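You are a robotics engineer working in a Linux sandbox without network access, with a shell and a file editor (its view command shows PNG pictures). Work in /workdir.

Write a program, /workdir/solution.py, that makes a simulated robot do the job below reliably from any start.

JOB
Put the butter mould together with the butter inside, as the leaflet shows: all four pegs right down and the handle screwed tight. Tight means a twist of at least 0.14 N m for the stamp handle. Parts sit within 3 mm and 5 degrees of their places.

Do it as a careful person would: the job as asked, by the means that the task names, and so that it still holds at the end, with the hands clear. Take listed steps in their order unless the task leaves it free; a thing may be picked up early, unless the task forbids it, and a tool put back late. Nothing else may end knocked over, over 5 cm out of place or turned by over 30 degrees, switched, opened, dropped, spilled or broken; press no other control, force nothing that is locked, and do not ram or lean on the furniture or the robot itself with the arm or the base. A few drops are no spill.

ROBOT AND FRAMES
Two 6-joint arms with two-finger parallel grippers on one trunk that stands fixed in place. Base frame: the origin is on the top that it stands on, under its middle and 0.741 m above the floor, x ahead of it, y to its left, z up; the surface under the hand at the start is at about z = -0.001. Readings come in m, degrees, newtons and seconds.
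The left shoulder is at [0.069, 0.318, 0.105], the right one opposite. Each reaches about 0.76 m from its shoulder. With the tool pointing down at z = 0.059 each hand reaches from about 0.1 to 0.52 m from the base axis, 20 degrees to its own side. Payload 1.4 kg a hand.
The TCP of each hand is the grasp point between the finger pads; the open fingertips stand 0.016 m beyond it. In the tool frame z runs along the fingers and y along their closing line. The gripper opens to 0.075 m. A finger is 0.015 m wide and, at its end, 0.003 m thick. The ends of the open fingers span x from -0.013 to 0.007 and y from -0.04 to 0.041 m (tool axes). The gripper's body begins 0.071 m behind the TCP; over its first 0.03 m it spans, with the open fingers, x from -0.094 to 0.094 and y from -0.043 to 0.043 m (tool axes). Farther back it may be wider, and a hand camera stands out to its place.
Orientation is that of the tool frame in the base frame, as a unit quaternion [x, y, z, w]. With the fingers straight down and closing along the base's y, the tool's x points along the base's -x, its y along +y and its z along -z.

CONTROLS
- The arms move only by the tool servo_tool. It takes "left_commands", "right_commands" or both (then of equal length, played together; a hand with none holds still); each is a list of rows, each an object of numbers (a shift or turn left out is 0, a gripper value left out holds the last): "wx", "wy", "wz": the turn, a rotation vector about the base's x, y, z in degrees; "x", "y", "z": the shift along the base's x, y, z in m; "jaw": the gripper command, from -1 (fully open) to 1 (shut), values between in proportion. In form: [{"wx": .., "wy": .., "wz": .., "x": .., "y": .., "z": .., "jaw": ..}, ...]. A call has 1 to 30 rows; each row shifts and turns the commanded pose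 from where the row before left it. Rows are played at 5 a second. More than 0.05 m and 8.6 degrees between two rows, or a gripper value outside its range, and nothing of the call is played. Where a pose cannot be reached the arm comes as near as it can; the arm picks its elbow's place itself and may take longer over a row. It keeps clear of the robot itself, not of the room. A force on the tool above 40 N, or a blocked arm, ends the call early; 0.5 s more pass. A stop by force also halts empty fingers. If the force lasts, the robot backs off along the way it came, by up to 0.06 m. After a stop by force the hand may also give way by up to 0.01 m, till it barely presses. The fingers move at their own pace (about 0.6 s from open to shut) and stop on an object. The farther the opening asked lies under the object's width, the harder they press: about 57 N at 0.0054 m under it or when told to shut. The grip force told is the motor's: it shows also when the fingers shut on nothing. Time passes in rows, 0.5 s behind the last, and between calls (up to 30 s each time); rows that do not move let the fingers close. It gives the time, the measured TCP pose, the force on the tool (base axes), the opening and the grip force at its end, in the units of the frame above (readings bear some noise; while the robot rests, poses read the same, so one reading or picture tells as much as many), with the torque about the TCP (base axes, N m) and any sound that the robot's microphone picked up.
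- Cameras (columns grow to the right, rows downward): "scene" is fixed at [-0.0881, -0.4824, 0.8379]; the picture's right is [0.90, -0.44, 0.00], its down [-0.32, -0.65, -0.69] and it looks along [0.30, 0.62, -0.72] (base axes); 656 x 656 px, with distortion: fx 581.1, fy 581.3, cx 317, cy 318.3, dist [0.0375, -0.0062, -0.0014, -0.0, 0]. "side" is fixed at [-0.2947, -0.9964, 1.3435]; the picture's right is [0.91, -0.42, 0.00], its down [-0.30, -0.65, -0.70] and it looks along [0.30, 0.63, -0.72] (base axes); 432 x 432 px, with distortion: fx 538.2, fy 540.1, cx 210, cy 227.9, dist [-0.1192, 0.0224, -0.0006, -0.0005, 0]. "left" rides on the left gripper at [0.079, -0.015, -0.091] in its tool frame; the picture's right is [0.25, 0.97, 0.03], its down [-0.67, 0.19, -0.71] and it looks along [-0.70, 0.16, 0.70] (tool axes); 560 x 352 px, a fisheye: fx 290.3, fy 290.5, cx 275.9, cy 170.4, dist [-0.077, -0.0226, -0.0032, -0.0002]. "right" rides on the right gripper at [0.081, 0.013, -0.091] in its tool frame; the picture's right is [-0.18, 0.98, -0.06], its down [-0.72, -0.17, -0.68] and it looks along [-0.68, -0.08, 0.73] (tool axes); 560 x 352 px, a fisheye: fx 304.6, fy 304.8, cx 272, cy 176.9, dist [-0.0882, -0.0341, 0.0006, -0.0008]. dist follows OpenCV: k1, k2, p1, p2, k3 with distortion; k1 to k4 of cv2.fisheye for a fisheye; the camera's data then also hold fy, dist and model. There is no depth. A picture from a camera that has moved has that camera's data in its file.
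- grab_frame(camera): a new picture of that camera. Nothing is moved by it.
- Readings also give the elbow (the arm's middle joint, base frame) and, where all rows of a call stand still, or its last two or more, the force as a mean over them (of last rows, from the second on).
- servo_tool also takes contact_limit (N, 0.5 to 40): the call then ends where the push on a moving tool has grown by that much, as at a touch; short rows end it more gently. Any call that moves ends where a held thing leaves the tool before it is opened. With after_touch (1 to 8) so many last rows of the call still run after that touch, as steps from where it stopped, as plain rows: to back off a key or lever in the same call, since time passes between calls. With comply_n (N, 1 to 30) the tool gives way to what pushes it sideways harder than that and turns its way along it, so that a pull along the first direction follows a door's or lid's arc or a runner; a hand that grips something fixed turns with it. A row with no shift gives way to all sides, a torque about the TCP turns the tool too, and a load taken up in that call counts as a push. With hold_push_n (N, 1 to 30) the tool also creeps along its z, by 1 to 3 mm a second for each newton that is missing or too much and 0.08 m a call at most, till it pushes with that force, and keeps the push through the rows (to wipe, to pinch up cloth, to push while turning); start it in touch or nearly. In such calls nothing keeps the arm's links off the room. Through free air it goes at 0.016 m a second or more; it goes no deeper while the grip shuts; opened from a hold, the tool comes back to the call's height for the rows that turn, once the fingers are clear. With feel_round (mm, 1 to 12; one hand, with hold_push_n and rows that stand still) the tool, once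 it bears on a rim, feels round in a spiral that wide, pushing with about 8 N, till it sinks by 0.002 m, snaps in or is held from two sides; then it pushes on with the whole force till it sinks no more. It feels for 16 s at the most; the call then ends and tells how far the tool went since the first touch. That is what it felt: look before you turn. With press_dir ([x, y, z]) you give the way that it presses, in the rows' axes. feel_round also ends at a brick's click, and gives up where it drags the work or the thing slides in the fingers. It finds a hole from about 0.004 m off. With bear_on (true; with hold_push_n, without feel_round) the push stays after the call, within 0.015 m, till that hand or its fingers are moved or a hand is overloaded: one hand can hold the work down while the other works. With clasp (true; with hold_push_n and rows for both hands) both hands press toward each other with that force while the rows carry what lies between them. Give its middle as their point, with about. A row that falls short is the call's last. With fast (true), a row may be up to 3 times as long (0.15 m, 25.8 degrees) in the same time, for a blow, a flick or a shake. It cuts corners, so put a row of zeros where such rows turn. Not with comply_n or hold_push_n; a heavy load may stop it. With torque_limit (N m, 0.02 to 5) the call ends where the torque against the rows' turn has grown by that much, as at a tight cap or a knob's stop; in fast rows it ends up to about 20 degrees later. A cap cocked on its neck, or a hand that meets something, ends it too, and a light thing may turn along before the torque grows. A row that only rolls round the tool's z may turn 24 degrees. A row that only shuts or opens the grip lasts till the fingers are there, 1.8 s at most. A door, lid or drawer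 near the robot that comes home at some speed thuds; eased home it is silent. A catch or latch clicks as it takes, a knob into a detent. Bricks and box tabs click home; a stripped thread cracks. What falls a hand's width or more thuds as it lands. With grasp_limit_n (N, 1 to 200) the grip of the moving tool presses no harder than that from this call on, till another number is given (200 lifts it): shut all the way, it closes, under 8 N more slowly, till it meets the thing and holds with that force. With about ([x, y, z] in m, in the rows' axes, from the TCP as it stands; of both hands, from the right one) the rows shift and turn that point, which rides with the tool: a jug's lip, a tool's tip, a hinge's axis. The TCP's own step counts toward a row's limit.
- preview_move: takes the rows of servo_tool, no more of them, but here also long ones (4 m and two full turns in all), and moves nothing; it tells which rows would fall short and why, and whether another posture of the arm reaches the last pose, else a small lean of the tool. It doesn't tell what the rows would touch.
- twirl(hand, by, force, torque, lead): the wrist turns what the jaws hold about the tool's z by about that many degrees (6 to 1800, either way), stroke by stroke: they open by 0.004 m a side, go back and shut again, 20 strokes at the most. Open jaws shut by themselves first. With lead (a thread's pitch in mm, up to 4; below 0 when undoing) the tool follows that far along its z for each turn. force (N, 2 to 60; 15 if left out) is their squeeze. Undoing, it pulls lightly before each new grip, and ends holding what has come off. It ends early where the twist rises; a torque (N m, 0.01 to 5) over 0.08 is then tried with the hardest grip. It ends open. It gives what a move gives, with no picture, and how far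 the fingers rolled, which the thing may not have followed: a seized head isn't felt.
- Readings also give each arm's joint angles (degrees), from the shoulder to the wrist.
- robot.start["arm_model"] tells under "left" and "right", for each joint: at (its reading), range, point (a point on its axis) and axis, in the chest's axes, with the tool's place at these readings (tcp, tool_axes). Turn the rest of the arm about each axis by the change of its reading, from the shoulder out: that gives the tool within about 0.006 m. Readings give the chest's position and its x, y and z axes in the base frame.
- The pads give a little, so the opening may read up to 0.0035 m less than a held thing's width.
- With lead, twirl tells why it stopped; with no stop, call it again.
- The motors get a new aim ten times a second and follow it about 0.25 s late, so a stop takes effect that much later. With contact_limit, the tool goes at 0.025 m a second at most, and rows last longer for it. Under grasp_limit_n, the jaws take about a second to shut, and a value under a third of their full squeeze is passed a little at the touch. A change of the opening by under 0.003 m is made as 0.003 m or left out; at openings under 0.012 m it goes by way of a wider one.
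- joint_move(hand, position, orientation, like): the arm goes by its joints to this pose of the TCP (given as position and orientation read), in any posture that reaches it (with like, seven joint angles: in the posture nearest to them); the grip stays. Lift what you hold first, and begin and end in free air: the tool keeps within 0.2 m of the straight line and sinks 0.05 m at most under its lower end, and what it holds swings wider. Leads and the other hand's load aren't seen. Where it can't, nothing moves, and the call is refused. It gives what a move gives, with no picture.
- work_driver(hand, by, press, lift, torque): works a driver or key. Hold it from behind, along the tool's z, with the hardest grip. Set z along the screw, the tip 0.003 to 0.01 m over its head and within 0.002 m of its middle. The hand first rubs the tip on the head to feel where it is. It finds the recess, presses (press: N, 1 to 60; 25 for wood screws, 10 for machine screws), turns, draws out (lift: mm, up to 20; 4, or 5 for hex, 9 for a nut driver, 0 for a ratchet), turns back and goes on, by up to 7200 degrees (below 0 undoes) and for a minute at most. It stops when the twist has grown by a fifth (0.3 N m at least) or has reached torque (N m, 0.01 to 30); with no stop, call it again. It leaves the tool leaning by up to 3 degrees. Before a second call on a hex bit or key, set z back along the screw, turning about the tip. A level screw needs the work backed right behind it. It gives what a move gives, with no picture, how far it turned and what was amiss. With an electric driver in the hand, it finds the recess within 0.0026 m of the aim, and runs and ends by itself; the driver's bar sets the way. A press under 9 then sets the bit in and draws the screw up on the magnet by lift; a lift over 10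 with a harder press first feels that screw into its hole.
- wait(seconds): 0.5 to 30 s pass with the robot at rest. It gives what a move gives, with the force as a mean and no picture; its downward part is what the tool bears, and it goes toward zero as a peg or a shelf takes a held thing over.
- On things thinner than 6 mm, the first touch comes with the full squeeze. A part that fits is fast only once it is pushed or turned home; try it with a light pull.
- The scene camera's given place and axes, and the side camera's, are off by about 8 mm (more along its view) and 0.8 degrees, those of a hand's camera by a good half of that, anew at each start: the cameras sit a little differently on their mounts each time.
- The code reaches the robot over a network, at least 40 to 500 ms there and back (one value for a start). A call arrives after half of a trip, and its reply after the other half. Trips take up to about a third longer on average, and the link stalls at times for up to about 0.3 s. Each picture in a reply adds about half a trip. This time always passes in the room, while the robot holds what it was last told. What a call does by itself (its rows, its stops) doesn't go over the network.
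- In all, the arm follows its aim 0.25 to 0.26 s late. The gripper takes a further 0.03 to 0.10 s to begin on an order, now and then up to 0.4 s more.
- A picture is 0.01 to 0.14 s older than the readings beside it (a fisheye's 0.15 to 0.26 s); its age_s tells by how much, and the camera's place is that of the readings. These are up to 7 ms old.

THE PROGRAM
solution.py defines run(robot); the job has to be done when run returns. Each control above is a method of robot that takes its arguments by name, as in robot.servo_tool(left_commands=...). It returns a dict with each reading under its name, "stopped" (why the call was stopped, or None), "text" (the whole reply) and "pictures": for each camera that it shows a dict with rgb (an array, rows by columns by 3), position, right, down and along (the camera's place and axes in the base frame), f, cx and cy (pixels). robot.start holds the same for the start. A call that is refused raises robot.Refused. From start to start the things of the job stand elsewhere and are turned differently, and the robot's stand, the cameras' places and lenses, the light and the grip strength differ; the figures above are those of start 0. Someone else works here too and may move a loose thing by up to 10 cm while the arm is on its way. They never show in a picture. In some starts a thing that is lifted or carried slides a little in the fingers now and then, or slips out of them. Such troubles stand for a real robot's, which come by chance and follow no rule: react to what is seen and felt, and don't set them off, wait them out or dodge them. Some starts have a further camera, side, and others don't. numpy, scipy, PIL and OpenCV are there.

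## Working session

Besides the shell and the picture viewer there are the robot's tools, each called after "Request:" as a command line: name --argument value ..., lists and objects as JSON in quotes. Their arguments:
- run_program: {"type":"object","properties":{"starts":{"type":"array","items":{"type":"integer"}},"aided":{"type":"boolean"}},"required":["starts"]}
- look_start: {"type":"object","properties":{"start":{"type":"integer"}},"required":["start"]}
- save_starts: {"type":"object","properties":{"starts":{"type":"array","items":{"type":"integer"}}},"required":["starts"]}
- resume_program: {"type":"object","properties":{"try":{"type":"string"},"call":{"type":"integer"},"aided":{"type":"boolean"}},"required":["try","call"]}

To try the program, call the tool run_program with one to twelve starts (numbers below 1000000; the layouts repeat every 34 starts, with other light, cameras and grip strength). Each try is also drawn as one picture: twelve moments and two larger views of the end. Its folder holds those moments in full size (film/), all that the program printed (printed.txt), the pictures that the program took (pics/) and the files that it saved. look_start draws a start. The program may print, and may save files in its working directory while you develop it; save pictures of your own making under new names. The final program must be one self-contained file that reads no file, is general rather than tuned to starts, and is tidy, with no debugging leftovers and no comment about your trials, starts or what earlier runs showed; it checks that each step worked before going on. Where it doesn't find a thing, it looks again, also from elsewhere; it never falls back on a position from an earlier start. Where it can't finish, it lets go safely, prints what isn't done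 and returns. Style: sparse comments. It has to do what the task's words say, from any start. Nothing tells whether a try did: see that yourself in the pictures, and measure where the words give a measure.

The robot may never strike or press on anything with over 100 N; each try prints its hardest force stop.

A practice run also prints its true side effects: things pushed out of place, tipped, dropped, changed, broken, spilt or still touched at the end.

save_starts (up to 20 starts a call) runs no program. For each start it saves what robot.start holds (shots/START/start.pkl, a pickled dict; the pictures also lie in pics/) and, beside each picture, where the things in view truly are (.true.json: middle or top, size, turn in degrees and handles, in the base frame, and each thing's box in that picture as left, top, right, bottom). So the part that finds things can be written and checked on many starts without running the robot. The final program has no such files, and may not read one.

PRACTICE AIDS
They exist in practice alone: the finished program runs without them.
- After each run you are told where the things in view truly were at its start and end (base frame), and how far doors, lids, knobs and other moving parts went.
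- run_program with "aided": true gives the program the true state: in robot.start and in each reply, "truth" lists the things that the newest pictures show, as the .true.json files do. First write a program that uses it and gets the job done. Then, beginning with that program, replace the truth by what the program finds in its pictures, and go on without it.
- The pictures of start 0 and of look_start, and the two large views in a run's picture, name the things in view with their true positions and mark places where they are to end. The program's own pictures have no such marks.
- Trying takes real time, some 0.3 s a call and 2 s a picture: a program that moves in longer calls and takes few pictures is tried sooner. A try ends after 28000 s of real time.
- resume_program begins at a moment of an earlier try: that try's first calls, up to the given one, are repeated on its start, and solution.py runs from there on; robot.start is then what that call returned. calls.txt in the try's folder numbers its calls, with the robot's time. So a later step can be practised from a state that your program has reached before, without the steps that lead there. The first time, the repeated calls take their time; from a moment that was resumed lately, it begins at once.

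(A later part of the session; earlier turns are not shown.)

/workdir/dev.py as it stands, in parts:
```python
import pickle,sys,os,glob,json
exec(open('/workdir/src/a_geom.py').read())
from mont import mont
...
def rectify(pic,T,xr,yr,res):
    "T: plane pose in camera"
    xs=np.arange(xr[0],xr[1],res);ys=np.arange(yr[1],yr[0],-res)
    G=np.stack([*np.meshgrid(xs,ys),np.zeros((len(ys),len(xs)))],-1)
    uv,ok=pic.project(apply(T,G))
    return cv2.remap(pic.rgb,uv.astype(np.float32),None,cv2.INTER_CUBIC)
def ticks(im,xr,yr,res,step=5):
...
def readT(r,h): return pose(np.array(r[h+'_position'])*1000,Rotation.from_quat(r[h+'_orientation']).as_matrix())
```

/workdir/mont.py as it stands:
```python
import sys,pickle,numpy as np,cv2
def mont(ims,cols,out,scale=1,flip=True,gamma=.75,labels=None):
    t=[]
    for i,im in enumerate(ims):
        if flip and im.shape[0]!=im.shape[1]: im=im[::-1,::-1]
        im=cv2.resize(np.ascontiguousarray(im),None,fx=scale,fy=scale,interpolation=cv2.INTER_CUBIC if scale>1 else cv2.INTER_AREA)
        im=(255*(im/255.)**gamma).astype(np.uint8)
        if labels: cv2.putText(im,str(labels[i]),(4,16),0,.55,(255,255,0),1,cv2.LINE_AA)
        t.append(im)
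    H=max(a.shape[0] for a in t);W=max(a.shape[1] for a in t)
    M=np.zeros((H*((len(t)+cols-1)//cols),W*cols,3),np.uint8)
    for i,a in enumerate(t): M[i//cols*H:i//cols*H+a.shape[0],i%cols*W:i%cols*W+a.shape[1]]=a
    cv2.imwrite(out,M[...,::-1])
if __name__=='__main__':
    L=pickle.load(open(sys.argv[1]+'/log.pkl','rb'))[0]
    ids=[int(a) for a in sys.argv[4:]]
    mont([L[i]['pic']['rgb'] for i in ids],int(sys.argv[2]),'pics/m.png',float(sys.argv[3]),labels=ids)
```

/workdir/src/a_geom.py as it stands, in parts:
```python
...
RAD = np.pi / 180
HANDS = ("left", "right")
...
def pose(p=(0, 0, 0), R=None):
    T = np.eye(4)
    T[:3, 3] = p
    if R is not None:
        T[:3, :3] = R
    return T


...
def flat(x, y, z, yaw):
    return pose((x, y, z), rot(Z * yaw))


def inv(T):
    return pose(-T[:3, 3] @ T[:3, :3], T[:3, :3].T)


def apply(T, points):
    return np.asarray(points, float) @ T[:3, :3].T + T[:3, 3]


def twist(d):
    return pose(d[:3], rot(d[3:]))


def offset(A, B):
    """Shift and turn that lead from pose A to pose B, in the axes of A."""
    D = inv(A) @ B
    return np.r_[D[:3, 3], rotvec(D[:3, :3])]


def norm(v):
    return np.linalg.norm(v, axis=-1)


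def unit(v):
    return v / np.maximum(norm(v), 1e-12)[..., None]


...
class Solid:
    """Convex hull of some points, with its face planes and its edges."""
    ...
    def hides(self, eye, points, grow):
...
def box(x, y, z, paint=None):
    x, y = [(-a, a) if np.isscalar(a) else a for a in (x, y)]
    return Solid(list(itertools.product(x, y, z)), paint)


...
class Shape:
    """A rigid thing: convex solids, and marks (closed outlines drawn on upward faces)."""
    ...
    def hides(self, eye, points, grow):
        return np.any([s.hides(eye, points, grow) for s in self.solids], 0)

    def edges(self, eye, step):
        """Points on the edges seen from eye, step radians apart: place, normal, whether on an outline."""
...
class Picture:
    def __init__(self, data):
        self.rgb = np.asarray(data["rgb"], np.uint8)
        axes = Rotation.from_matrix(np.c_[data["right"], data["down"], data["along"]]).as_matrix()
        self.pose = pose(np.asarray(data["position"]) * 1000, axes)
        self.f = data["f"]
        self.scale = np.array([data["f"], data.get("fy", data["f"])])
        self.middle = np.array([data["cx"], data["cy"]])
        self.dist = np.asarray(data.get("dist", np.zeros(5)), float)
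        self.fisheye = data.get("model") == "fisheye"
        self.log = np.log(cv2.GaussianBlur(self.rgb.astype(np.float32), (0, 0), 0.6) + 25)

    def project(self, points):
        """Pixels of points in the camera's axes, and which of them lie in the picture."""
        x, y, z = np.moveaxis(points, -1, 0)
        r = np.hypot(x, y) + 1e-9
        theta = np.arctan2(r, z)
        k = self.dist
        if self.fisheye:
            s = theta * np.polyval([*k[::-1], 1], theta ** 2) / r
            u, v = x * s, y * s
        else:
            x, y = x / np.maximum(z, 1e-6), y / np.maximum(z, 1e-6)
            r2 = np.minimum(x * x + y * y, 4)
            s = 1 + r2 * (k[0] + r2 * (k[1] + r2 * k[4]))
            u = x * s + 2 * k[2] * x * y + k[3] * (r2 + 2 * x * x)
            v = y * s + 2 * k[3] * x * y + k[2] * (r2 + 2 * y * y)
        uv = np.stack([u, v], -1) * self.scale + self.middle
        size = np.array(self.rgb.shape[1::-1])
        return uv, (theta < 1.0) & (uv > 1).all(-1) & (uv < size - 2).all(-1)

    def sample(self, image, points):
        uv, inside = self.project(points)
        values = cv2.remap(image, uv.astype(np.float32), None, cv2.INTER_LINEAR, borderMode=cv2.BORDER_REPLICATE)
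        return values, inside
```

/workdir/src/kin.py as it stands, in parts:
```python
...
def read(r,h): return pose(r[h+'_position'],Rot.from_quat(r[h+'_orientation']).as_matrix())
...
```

```bash
cd /workdir && python3 - <<'E'
s=open('src/a_geom.py').read()
s=s.replace("""        self.log = np.log(cv2.GaussianBlur(self.rgb.astype(np.float32), (0, 0), 0.6) + 25)
""","""        self.smooth = cv2.GaussianBlur(self.rgb.astype(np.float32), (0, 0), 0.6)
""")
s=s.replace("""        return uv, (theta < 1.0) & (uv > 1).all(-1) & (uv < size - 2).all(-1)
""","""        inside = (theta < 1.08) & (uv > 1).all(-1) & (uv < size - 2).all(-1)
        if self.fisheye:
            inside &= norm(uv - self.middle) < 0.49 * size[0]
        return uv, inside
""")
open('src/a_geom.py','w').write(s)
E
cat > src/c_fit.py <<'E'


# ---------------------------------------------------------------- fitting shapes to pictures

class Node:
    """A frame in a tree that hangs from the camera. A fit may move it within its spread (mm and degrees)."""

    def __init__(self, parent, T, shape=None, spread=None, margin=0.0, traced=True):
        self.parent, self.T, self.prior = parent, T.copy(), T.copy()
        self.shape, self.margin, self.traced = shape, margin, traced
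        self.spread = None if spread is None else np.maximum(np.resize(np.repeat(spread, 6 // len(spread)), 6), 1e-3)
        self.support = self.count = 0

    def chain(self):
        return (self.parent.chain() if self.parent else []) + [self]

    def seen(self):
        return self.parent.seen() @ self.T if self.parent else self.T


def unhidden(points, nodes, owner):
    free = np.ones(len(points), bool)
    for other in nodes:
        if other.shape and other is not owner and free.any():
            back = inv(other.seen())
            free[free] = ~other.shape.hides(back[:3, 3], apply(back, points[free]), other.margin - 0.1)
    return free


def trace(picture, node, nodes, step=4.0):
    """The visible edge points of a node in the camera's axes."""
    T = node.seen()
    points, normals, outline, edge = node.shape.edges(inv(T)[:3, 3], step / picture.f)
    points, normals = apply(T, points), normals @ T[:3, :3].T
    keep = picture.project(points)[1]
    keep[keep] = unhidden(points[keep] - 0.6 * unit(points[keep]), nodes, node)
    return points[keep], normals[keep], outline[keep], edge[keep]


def find_edges(picture, points, normals, reach, count=4):
    """The strongest steps in colour across each edge point: offsets in pixels, and weights."""
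    rays = unit(points)
    pitch = 0.5 if reach < 6 else 1.0
    across = np.arange(-reach - 2, reach + 2.1, pitch)
    lines = rays[:, None] + across[:, None] * normals[:, None] / picture.f
    along = np.cross(rays, normals)[:, None] * 1.5 / picture.f
    (before, _), (level, inside), (after, _) = [picture.sample(picture.smooth, lines + k * along) for k in (-1, 0, 1)]
    level = (before + level + after) / 3
    slope = norm(np.gradient(level, pitch, axis=1))
    a, b, c = slope[:, :-2], slope[:, 1:-1], slope[:, 2:]
    peak = (b > a) & (b >= c) & inside[:, :-2] & inside[:, 2:]
    place = across[1:-1] + pitch * 0.5 * (a - c) / np.minimum(a - 2 * b + c, -1e-6) * peak
    contrast = ((slope - norm(after - before) / 3).clip(0) / (level.mean(-1) + 30))[:, 1:-1] * peak
    weight = contrast ** 2 / (contrast ** 2 + 0.06 ** 2) * (0.6 + contrast.clip(0, 0.4))
    best = np.argsort(-weight, 1)[:, :count]
    return np.take_along_axis(place, best, 1), np.take_along_axis(weight, best, 1)


def fit(picture, nodes, reaches=(10, 5, 3), step=4.0):
    """Moves the nodes until their edges lie on the picture's. Each node is left with its share of edges found."""
    free = [n for n in nodes if n.spread is not None]
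    traced = [n for n in nodes if n.shape and n.traced]
    stiffness = np.concatenate([n.spread for n in free]) ** -2.0
    for reach in reaches:
        parts = [trace(picture, n, nodes, step) for n in traced]
        owner = np.concatenate([np.full(len(p[0]), i) for i, p in enumerate(parts)])
        points, normals, outline, edge = [np.concatenate(a) for a in zip(*parts)]
        if len(points) < 5:
            return
        places, weights = find_edges(picture, points, normals, reach)
        weights *= np.where(outline, 1, 0.6)[:, None]
        pull = normals * (picture.f / norm(points))[:, None]
        J = np.zeros((len(points), 6 * len(free)))
        for k, node in enumerate(free):
            rows = np.isin(owner, [i for i, n in enumerate(traced) if node in n.chain()])
            T = node.seen()
            J[rows, 6 * k:6 * k + 3] = pull[rows] @ T[:3, :3]
            J[rows, 6 * k + 3:6 * k + 6] = np.cross(points[rows] - T[:3, 3], pull[rows]) @ T[:3, :3] * RAD
        home = np.concatenate([offset(n.T, n.prior) for n in free])
        d = np.zeros(len(home))
        for width in np.geomspace(reach / 2, max(reach / 6, 0.7), 8):
            miss = places - (J @ d)[:, None]
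            share = weights * np.exp(-0.5 * (miss / width) ** 2)
            share /= share.sum(1, keepdims=True) + 0.15
            trust = share.sum(1) / (1 + width ** 2)
            aim = (share * places).sum(1) / (share.sum(1) + 1e-9)
            H = J.T @ (J * trust[:, None]) + np.diag(stiffness)
            d = np.linalg.solve(H, J.T @ (trust * aim) + stiffness * home)
        error = np.sqrt(np.diag(np.linalg.inv(H)))
        for k, node in enumerate(free):
            node.T = node.T @ twist(d[6 * k:6 * k + 6])
            node.error = error[6 * k:6 * k + 6]
    found = (weights * (np.abs(miss) < 1.3)).max(1) > 0.2
    for i, node in enumerate(traced):
        rows = (owner == i) & outline
        node.count = int(rows.sum())
        node.support = found[rows].sum() / (node.count + 1)
        rows = owner == i  #DEV
        node.dbg = (points[rows], normals[rows], edge[rows], aim[rows], share.sum(1)[rows], (J @ d)[rows], found[rows])  #DEV
E
cat >> dev.py <<'E'
exec(open('/workdir/src/c_fit.py').read())
def draw(pic,nodes,scale=2,step=3):
    im=cv2.resize(pic.rgb,None,fx=scale,fy=scale,interpolation=cv2.INTER_CUBIC)
    for n in nodes:
        if n.shape:
            P,_,o,_=trace(pic,n,nodes,step)
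            for (u,v),k in zip(pic.project(P)[0],o):
                cv2.circle(im,(int(((u+.5)*scale-.5)*16),int(((v+.5)*scale-.5)*16)),10,(0,0,255) if not n.traced else (255,0,255) if k else (0,255,255),-1,cv2.LINE_AA,4)
    return im
def load(run): return pickle.load(open(f'runs/{run}/log.pkl','rb'))[0]
def tpose(e,name,i=0):
    t=[t for t in e['truth'] if t['name']==name][i]
    return flat(t['centre'][0]*1000,t['centre'][1]*1000,t['foot_top_z'][0]*1000,t['yaw'])
E
cat > t2.py <<'E'
from dev import *
L=load('007_start26')
ims=[]
for e in L:
    if e['tag']=='jaw' and e['cam']=='left':
        p=Picture(e['pic']);M=inv(readT(e['r'],'left'))@p.pose;print(e['r']['left_width'],M[:3,3])
        im=cv2.resize(p.rgb[110:,50:480],None,fx=3,fy=3,interpolation=cv2.INTER_CUBIC)
        im=(255*(im/255)**.55).astype(np.uint8)
        ims.append(im)
cv2.imwrite('pics/m.png',np.vstack([ims[3],ims[1]])[...,::-1])
E
python3 t2.py
```

```text
0.0489 [ 82.33 -20.41 -96.41]
0.0229 [ 82.42 -20.39 -96.36]
0.006 [ 82.41 -20.85 -96.17]
0.0749 [ 82.24 -20.43 -96.06]
```

View /workdir/pics/m.png

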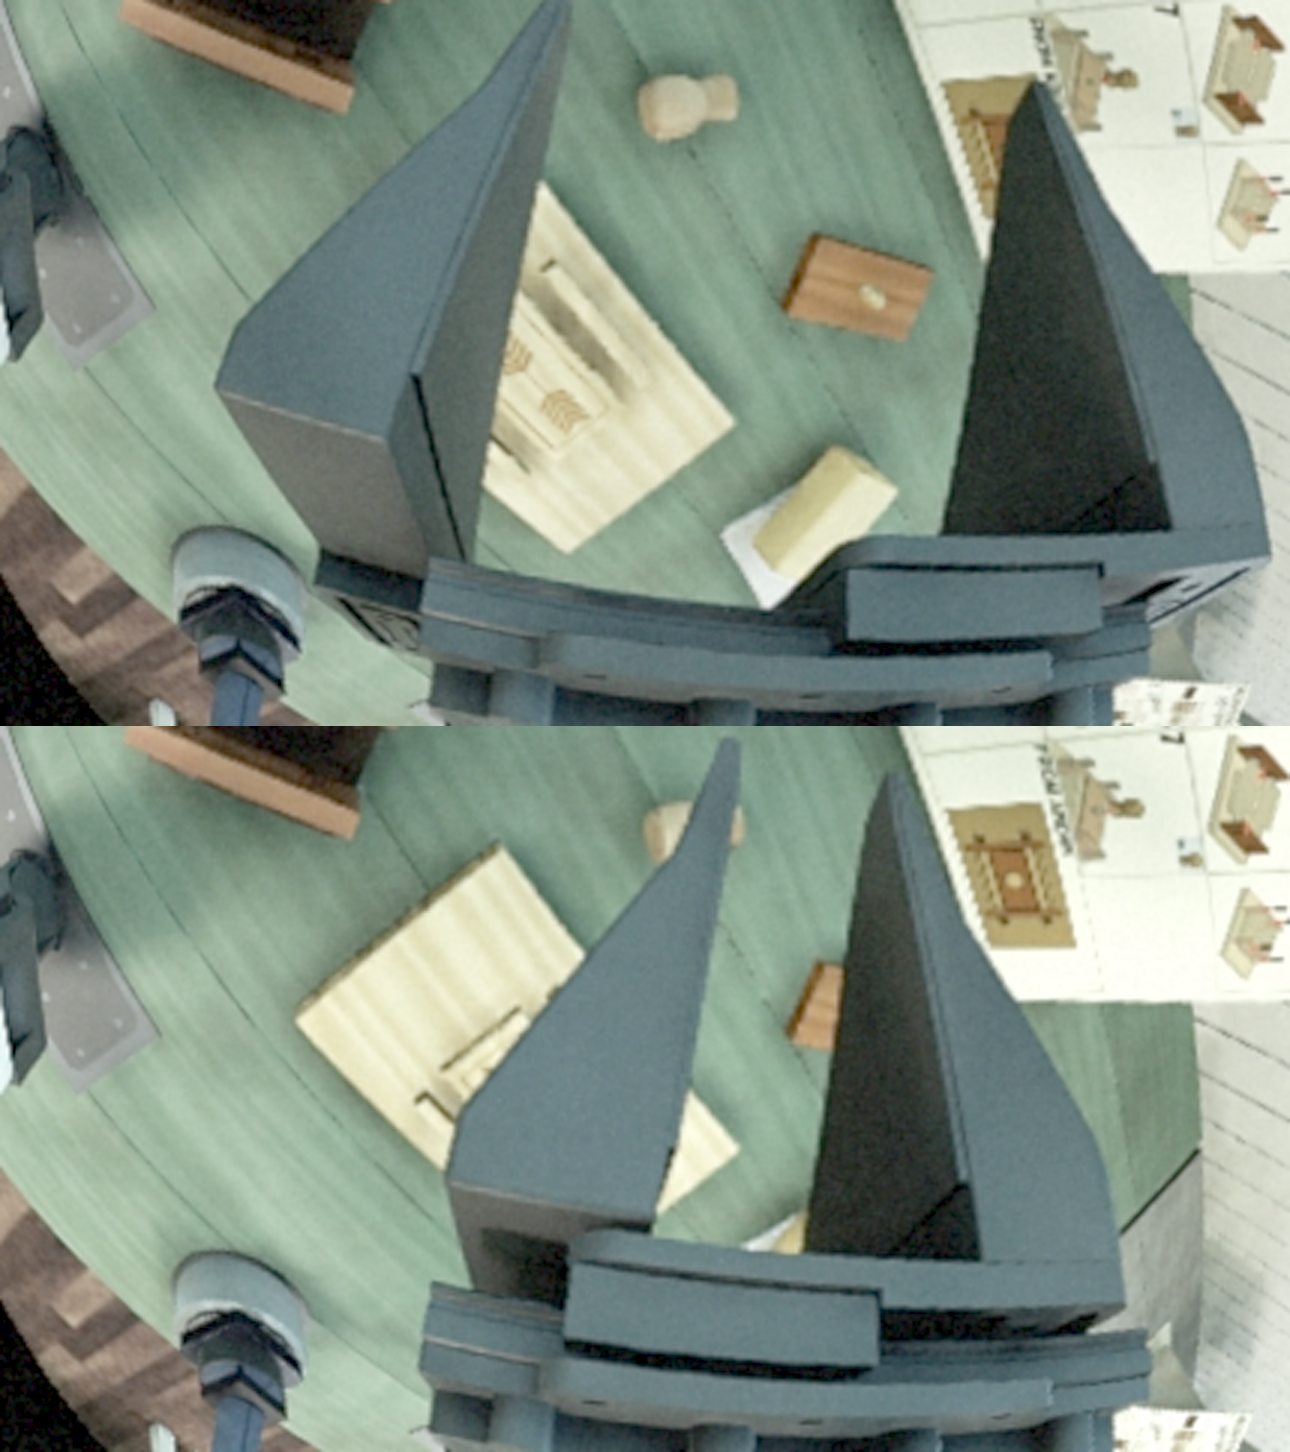

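```bash
cd /workdir && cat > t2.py <<'E'
from dev import *
L=load('007_start26')
E=[e for e in L if e['tag']=='jaw' and e['cam']=='left']
p=Picture(E[3]['pic']);M=inv(readT(E[3]['r'],'left'))@p.pose
def ray(u): return M[:3,:3]@rays(p,(np.array(u)+.5)/3-.5+[50,110])[0]
for n,s,a,b in [('tip',-1,(563,-2),(732,13)),('kink',-1,(475,130),(675,130)),('sh',-1,(236,328),(462,388)),('base',-1,(217,385),(448,455)),('fbi',-1,(386,441),(655,497)),('pad',-1,(420,375),(672,425)),
 ('tip',1,(1035,78),(891,46)),('tbk',1,(1008,125),(877,95)),('kink',1,(1135,245),(975,210)),('sh',1,(1245,425),(1100,420)),('base',1,(1270,553),(1123,573)),('pad',1,(1155,462),(966,458)),('rail',1,(848,572),(572,535)),('rail2',1,(1100,567),(880,567))]:
    o1=M[:3,3]-Y*s*74.9/2;o2=M[:3,3]-Y*s*22.9/2;r1,r2=ray(a),ray(b)
    t=np.linalg.lstsq(np.c_[r1,-r2],o2-o1,rcond=None)[0];print(n,s,o1+t[0]*r1,o2+t[1]*r2)
for s,u in((-1,(474,560)),(-1,(540,185)),(-1,(560,75)),(-1,(570,5)),(1,(945,535)),(1,(997,230)),(1,(1008,125)),(1,(1030,80))):
    o=M[:3,3]-Y*s*74.9/2;r=ray(u);print(s,o-r*o[1]/r[1])
E
python3 t2.py
```

```text
tip -1 [ 5.51  0.62 10.16] [ 7.24  0.45 11.38]
kink -1 [  4.97  -4.88 -20.18] [  8.06  -5.6  -17.24]
sh -1 [  8.08 -22.97 -57.57] [  7.93 -22.98 -57.86]
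base -1 [  7.73 -22.9  -64.56] [  7.5  -22.92 -65.13]
fbi -1 [  7.78  -3.13 -65.31] [  7.63  -3.14 -65.67]
pad -1 [  5.78  -1.99 -56.31] [  5.6   -2.   -56.65]
tip 1 [ 6.28  3.39 12.73] [ 6.16  3.39 12.65]
tbk 1 [-9.67  6.39 18.73] [-9.28  6.4  19.04]
kink 1 [  9.12  10.27 -24.66] [  9.85  10.31 -23.96]
sh 1 [  6.28  25.26 -51.95] [  6.46  25.26 -51.65]
base 1 [  5.65  25.9  -71.64] [  5.66  25.9  -71.6 ]
pad 1 [  7.38   5.97 -57.89] [  7.36   5.97 -57.93]
rail 1 [  6.78 -33.19 -71.27] [  7.   -33.17 -70.62]
rail2 1 [  6.5   -3.89 -70.89] [  6.63  -3.88 -70.53]
-1 [-49.26   0.   -59.23]
-1 [-29.78   0.     3.43]
-1 [-17.    0.   18.3]
-1 [-4.89  0.   22.84]
1 [-42.39   0.   -47.76]
1 [-11.1    0.    -6.76]
1 [-0.54  0.    7.32]
1 [9.05 0.   7.88]
```

```bash
cd /workdir && cat >> dev.py <<'E'
import scipy.sparse as sp, scipy.sparse.linalg as spl
_S=Shape.__init__
def _init(self,solids,marks=()):
    _S(self,solids,marks);self.allp=np.vstack([self.points,*marks])
Shape.__init__=_init
def pfit(scenes,build,par,sig,reaches=(5,3,3,3),verbose=True):
    """scenes: (picture,nodes); node.name selects the shape from build(par). Shared Node objects share poses. 'bias' px: shift of edges toward the dark side"""
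    par0=dict(par);keys=[k for k in par if sig.get(k,3)>0]
    free=[]
    for _,ns in scenes:
        free+=[n for n in ns if n.spread is not None and not any(n is m for m in free)]
    col={id(n):len(keys)+1+6*i for i,n in enumerate(free)};N=len(keys)+1+6*len(free)
    for reach in reaches:
        S=build(par);dS={}
        for k in keys:
            S2=build({**par,k:par[k]+.01})
            for nm in S: dS.setdefault(nm,[]).append((S2[nm].allp-S[nm].allp)/.01)
        dS={k:np.array(v) for k,v in dS.items()}
        idx={nm:norm(S[nm].ends[:,:,None]-S[nm].allp).argmin(-1) for nm in S}
        Js=[];PL=[];W=[]
        for pic,ns in scenes:
            for n in ns:
                if getattr(n,'name',None) in S: n.shape=S[n.name]
            for n in ns:
                if not(n.shape and n.traced): continue
                P,Nn,o,e=trace(pic,n,ns)
                if len(P)<2: continue
                pl,w=find_edges(pic,P,Nn,reach);pull=Nn*(pic.f/norm(P))[:,None]
                J=np.zeros((len(P),N),np.float32)
                v=pic.sample(pic.smooth,unit(P)[:,None]+np.array([-2,2.])[:,None]*Nn[:,None]/pic.f)[0].mean(-1)
                J[:,len(keys)]=(v[:,0]-v[:,1])/(v[:,0]+v[:,1]+10)
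                for a in n.chain():
                    if a.spread is not None:
                        T=a.seen();c=col[id(a)];J[:,c:c+3]=pull@T[:3,:3];J[:,c+3:c+6]=np.cross(P-T[:3,3],pull)@T[:3,:3]*RAD
                if getattr(n,'name',None) in S and keys:
                    T=n.seen();Pl=apply(inv(T),P);a,b=n.shape.ends[e,0],n.shape.ends[e,1];t=(norm(Pl-a)/norm(b-a))[:,None]
                    ii=idx[n.name][e];D=dS[n.name][:,ii[:,0]]*(1-t)+dS[n.name][:,ii[:,1]]*t
                    J[:,:len(keys)]=np.einsum('kni,ni->nk',D,pull@T[:3,:3])
                Js.append(sp.csr_matrix(J));PL.append(pl);W.append(w*np.where(o,1,.6)[:,None])
        J=sp.vstack(Js).astype(float);PL=np.vstack(PL);W=np.vstack(W)
        st=np.r_[[sig.get(k,3) for k in keys],sig.get('bias',1),np.concatenate([n.spread for n in free])]**-2.
        home=np.r_[[par0[k]-par[k] for k in keys],0,np.concatenate([offset(n.T,n.prior) for n in free])]
        d=np.zeros(N)
        for width in np.geomspace(reach/2,max(reach/6,.6),6):
            miss=PL-(J@d)[:,None];sh=W*np.exp(-.5*(miss/width)**2);sh/=sh.sum(1,keepdims=True)+.15
            tr=sh.sum(1)/(1+width**2);aim=(sh*PL).sum(1)/(sh.sum(1)+1e-9)
            H=(J.T@J.multiply(tr[:,None])).toarray()+np.diag(st);d=np.linalg.solve(H,J.T@(tr*aim)+st*home)
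        for i,k in enumerate(keys): par[k]+=d[i]
        for n in free: n.T=n.T@twist(d[col[id(n)]:col[id(n)]+6])
        if verbose: print('reach',reach,'n',len(aim),'share %.2f rms %.2f bias %.2f'%(sh.sum(1).mean(),np.sqrt((tr*(aim-J@d)**2).sum()/tr.sum()),d[len(keys)]))
    err=np.sqrt(np.diag(np.linalg.inv(H)))
    if verbose: print(', '.join(f'{k}={par[k]:.2f}({err[i]:.2f})' for i,k in enumerate(keys)))
    return par
def named(name,*a,**k):
    n=Node(*a,**k);n.name=name;return n
E
cat > t3.py <<'E'
from dev import *
par=dict(xf=7,zt=14,yi=0.1,yo=2.8,xb0=0,xbk=-7,zbk=9,zk=-20,yk=8,ki=4,xb=-50,ys=24.5,zs1=-57,zs2=-52)
def build(p):
    out={}
    for s in(-1,1):
      for near in (1,2):
        zs=p['zs%d'%near]
        yin=lambda z:p['yi']+p['ki']*(p['zt']-z)/70
        yout=lambda z:p['yo']+(p['yk']-p['yo'])*(p['zt']-z)/(p['zt']-p['zk'])
        xb=lambda z:p['xbk']+(p['xb']-p['xbk'])*(p['zbk']-z)/(p['zbk']+57)
        tip=[(x,s*y(z),z) for x,z in((p['xf'],p['zt']),(p['xb0'],p['zt']),(p['xbk'],p['zbk']),(p['xf'],p['zk']),(xb(p['zk']),p['zk'])) for y in(yin,yout)]
        up=[(x,s*y,z) for z,yo in((p['zk'],p['yk']),(zs,p['ys']),(-65,p['ys'])) for x in(p['xf'],xb(z)) for y in(yin(z),yo)]
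        out[s,near]=Shape([Solid(tip),Solid(up)])
    return out
S=build(par)
palm=Shape([box((-94,8),70,(-110,-62))])
def scene(pic,h,w,tool):
    m=-1 if h=='left' else 1
    return pic,[tool,Node(tool,pose(),palm,traced=False)]+[named((s,1 if s==m else 2),tool,pose(Y*s*w/2),S[s,1 if s==m else 2]) for s in(-1,1)]
sc=[];tools=[]
for s in range(34):
    d=pickle.load(open(f'shots/{s}/start.pkl','rb'))
    for h in HANDS:
        p=Picture(d['pictures'][h]);t=Node(None,inv(p.pose)@readT(d,h),spread=(4,.4));tools.append(t)
        sc.append(scene(p,h,d[h+'_width']*1000,t));fit(*sc[-1],reaches=(30,20,10,5))
        if s in(10,26,27):
            for e in load(f'007_start{s}'):
                if e['tag']=='jaw' and e['cam']==h: sc.append(scene(Picture(e['pic']),h,e['r'][h+'_width']*1000,t))
pfit(sc,build,par,{},(8,5,3,3,3))
O=np.array([offset(t.prior,t.T) for t in tools]);print(O[::2].mean(0),O[1::2].mean(0),O.std(0),abs(O).max(0))
mont([draw(*sc[i]) for i in (22,23,27,30)],2,'pics/m.png',.85,gamma=.6)
E
time python3 t3.py
```

```text
reach 8 n 20287 share 0.69 rms 0.48 bias -0.17
reach 5 n 21832 share 0.70 rms 0.43 bias 0.58
reach 3 n 22570 share 0.66 rms 0.34 bias 0.01
reach 3 n 21968 share 0.69 rms 0.32 bias 0.19
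reach 3 n 21966 share 0.68 rms 0.32 bias 0.15
xf=5.70(0.46), zt=13.95(0.47), yi=-0.60(0.03), yo=2.70(0.05), xb0=6.02(0.47), xbk=-7.48(0.49), zbk=11.75(0.48), zk=-12.27(0.47), yk=7.62(0.05), ki=4.07(0.04), xb=-71.17(0.64), ys=23.16(0.04), zs1=-49.60(0.46), zs2=-49.75(0.46)
[-0.01 -1.08  0.37  0.18 -0.05  0.03] [-0.86 -0.41  1.69  0.01  0.01  0.12] [3.72 3.01 4.77 0.28 0.22 0.24] [ 8.51  7.99 11.46  0.8   0.62  0.55]
real	0m5.711s
user	0m5.531s
sys	0m0.402s
```

View /workdir/pics/m.png

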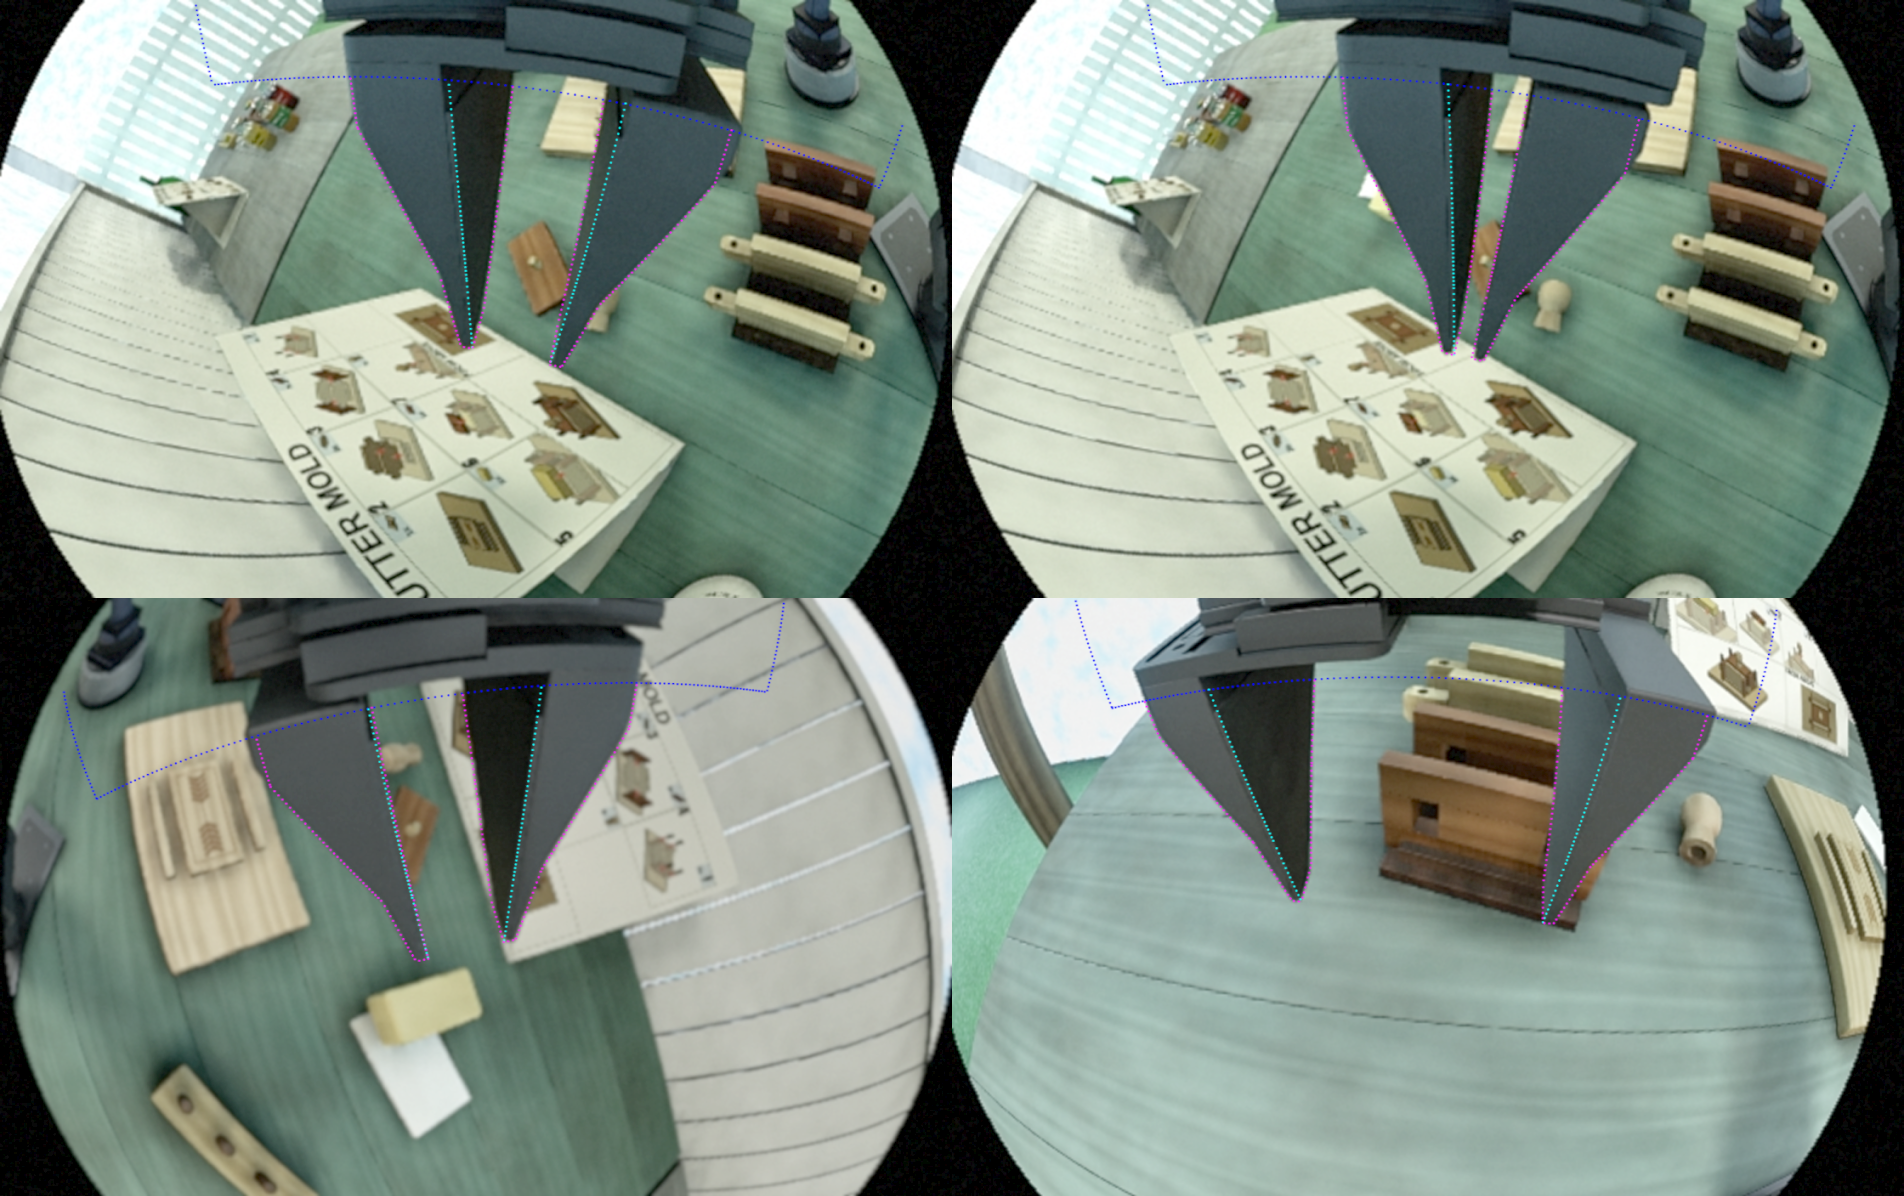

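```bash
cd /workdir && cat > src/b_shapes.py <<'E'


# ---------------------------------------------------------------- the things' shapes

def finger(side):
    def section(z, back, inner, outer):
        return [(x, side * y, z) for x in (5.7, back) for y in (inner, outer)]

    kink = section(-11.1, -29.7, 0.92, 7.62)
    return Shape([Solid(section(15.15, 5.5, -0.6, 2.7) + section(12.95, -7.5, -0.47, 3.11) + kink),
                  Solid(kink + section(-48.5, -64.4, 3.1, 23.2) + section(-64, -78.7, 4.0, 23.2))])


FINGERS = {side: finger(side) for side in (-1, 1)}
PALM = Shape([box((-94, 8), 66, (-110, -61))])
E
cat >> dev.py <<'E'
exec(open('/workdir/src/b_shapes.py').read())
def gripper(tool,w,traced=False):
    return [Node(tool,pose(),PALM,traced=False)]+[Node(tool,pose(Y*s*w/2),FINGERS[s],traced=traced,margin=0 if traced else 1.5) for s in(-1,1)]
def mount(L,h):
    E=[e for e in L if e['tag']=='jaw' and e['cam']==h]
    A=[inv(Picture(e['pic']).pose)@readT(e['r'],h) for e in L if e['cam']==h]
    T=A[0]@twist(np.median([offset(A[0],a) for a in A],0))
    t=Node(None,T,spread=(4,.25));sc=[(Picture(e['pic']),[t]+gripper(t,e['r'][h+'_width']*1000,True)) for e in E]
    fit(*sc[-1],reaches=(30,20,10,5));pfit(sc,lambda p:{},{},{'bias':.01},verbose=False)
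    return T,t.T
E
cat > t4.py <<'E'
from dev import *
par=dict(L=130,W=75,H=20,px=54,py=29,pz=28,rx=48,r0=44,r1=52,rz=30)
def build(p):
    return dict(board=Shape([box(p['L'],p['W'],(0,p['H'])),box(p['px'],p['py'],(p['H'],p['pz']))]+[box(p['rx'],(s*p['r0'],s*p['r1']),(p['H'],p['rz'])) for s in(-1,1)]))
S=build(par);sc=[];meta=[]
for run in('007_start10','007_start26','007_start27','006_start18'):
    L=load(run)
    for h in HANDS:
        E=[e for e in L if e['cam']==h and e['tag'] in('cal','board')]
        if not E: continue
        M0,M=mount(L,h)
        for e in E:
            p=Picture(e['pic']);tool=Node(None,M);Tr=p.pose@M0
            slack=Node(tool,pose(),spread=(10,4));b=named('board',slack,inv(Tr)@tpose(e,'mould board'),Shape([box(130,75,(0,20))]))
            ns=[tool,slack,b]+gripper(tool,75)
            fit(p,ns,(50,35,25,12,6,3))
            if b.support>.75: sc.append((p,ns));meta.append((run,h,e,Tr,M))
            else: print('bad',run,h,b.support)
pfit(sc,build,par,dict(L=0),(8,5,3,3,3))
out=[(run,h,e['r'][h+'_joint angles'],Tr,inv(M)@ns[2].seen(),tpose(e,'mould board'),e['r'][h+'_force']) for (p,ns),(run,h,e,Tr,M) in zip(sc,meta)]
pickle.dump(out,open('cal.pkl','wb'))
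R=np.median([rectify(p,ns[2].seen()@pose(Z*par['pz']),(-70,70),(-60,60),.15) for p,ns in sc],0).astype(np.uint8)
mont([draw(*sc[-4],scale=3)[:800,300:1233][::-1,::-1],ticks(R,(-70,70),(-60,60),.15)],2,'pics/m.png',1,flip=False,gamma=1)
E
time python3 t4.py
```

```text
bad 007_start10 right 0.738562091503268
bad 007_start26 left 0.5104895104895105
bad 007_start26 left 0.6557377049180327
bad 007_start26 left 0.5364238410596026
bad 007_start26 left 0.36486486486486486
bad 007_start26 left 0.5107913669064749
reach 8 n 49894 share 0.75 rms 0.53 bias 0.36
reach 5 n 50735 share 0.73 rms 0.46 bias 0.03
reach 3 n 50893 share 0.69 rms 0.40 bias 0.24
reach 3 n 50844 share 0.70 rms 0.38 bias 0.14
reach 3 n 50865 share 0.70 rms 0.38 bias 0.18
W=74.83(0.02), H=16.22(0.10), px=54.81(0.03), py=28.62(0.02), pz=26.13(0.10), rx=50.24(0.04), r0=45.10(0.03), r1=54.10(0.02), rz=27.55(0.10)
real	0m25.452s
user	0m24.148s
sys	0m2.407s
```

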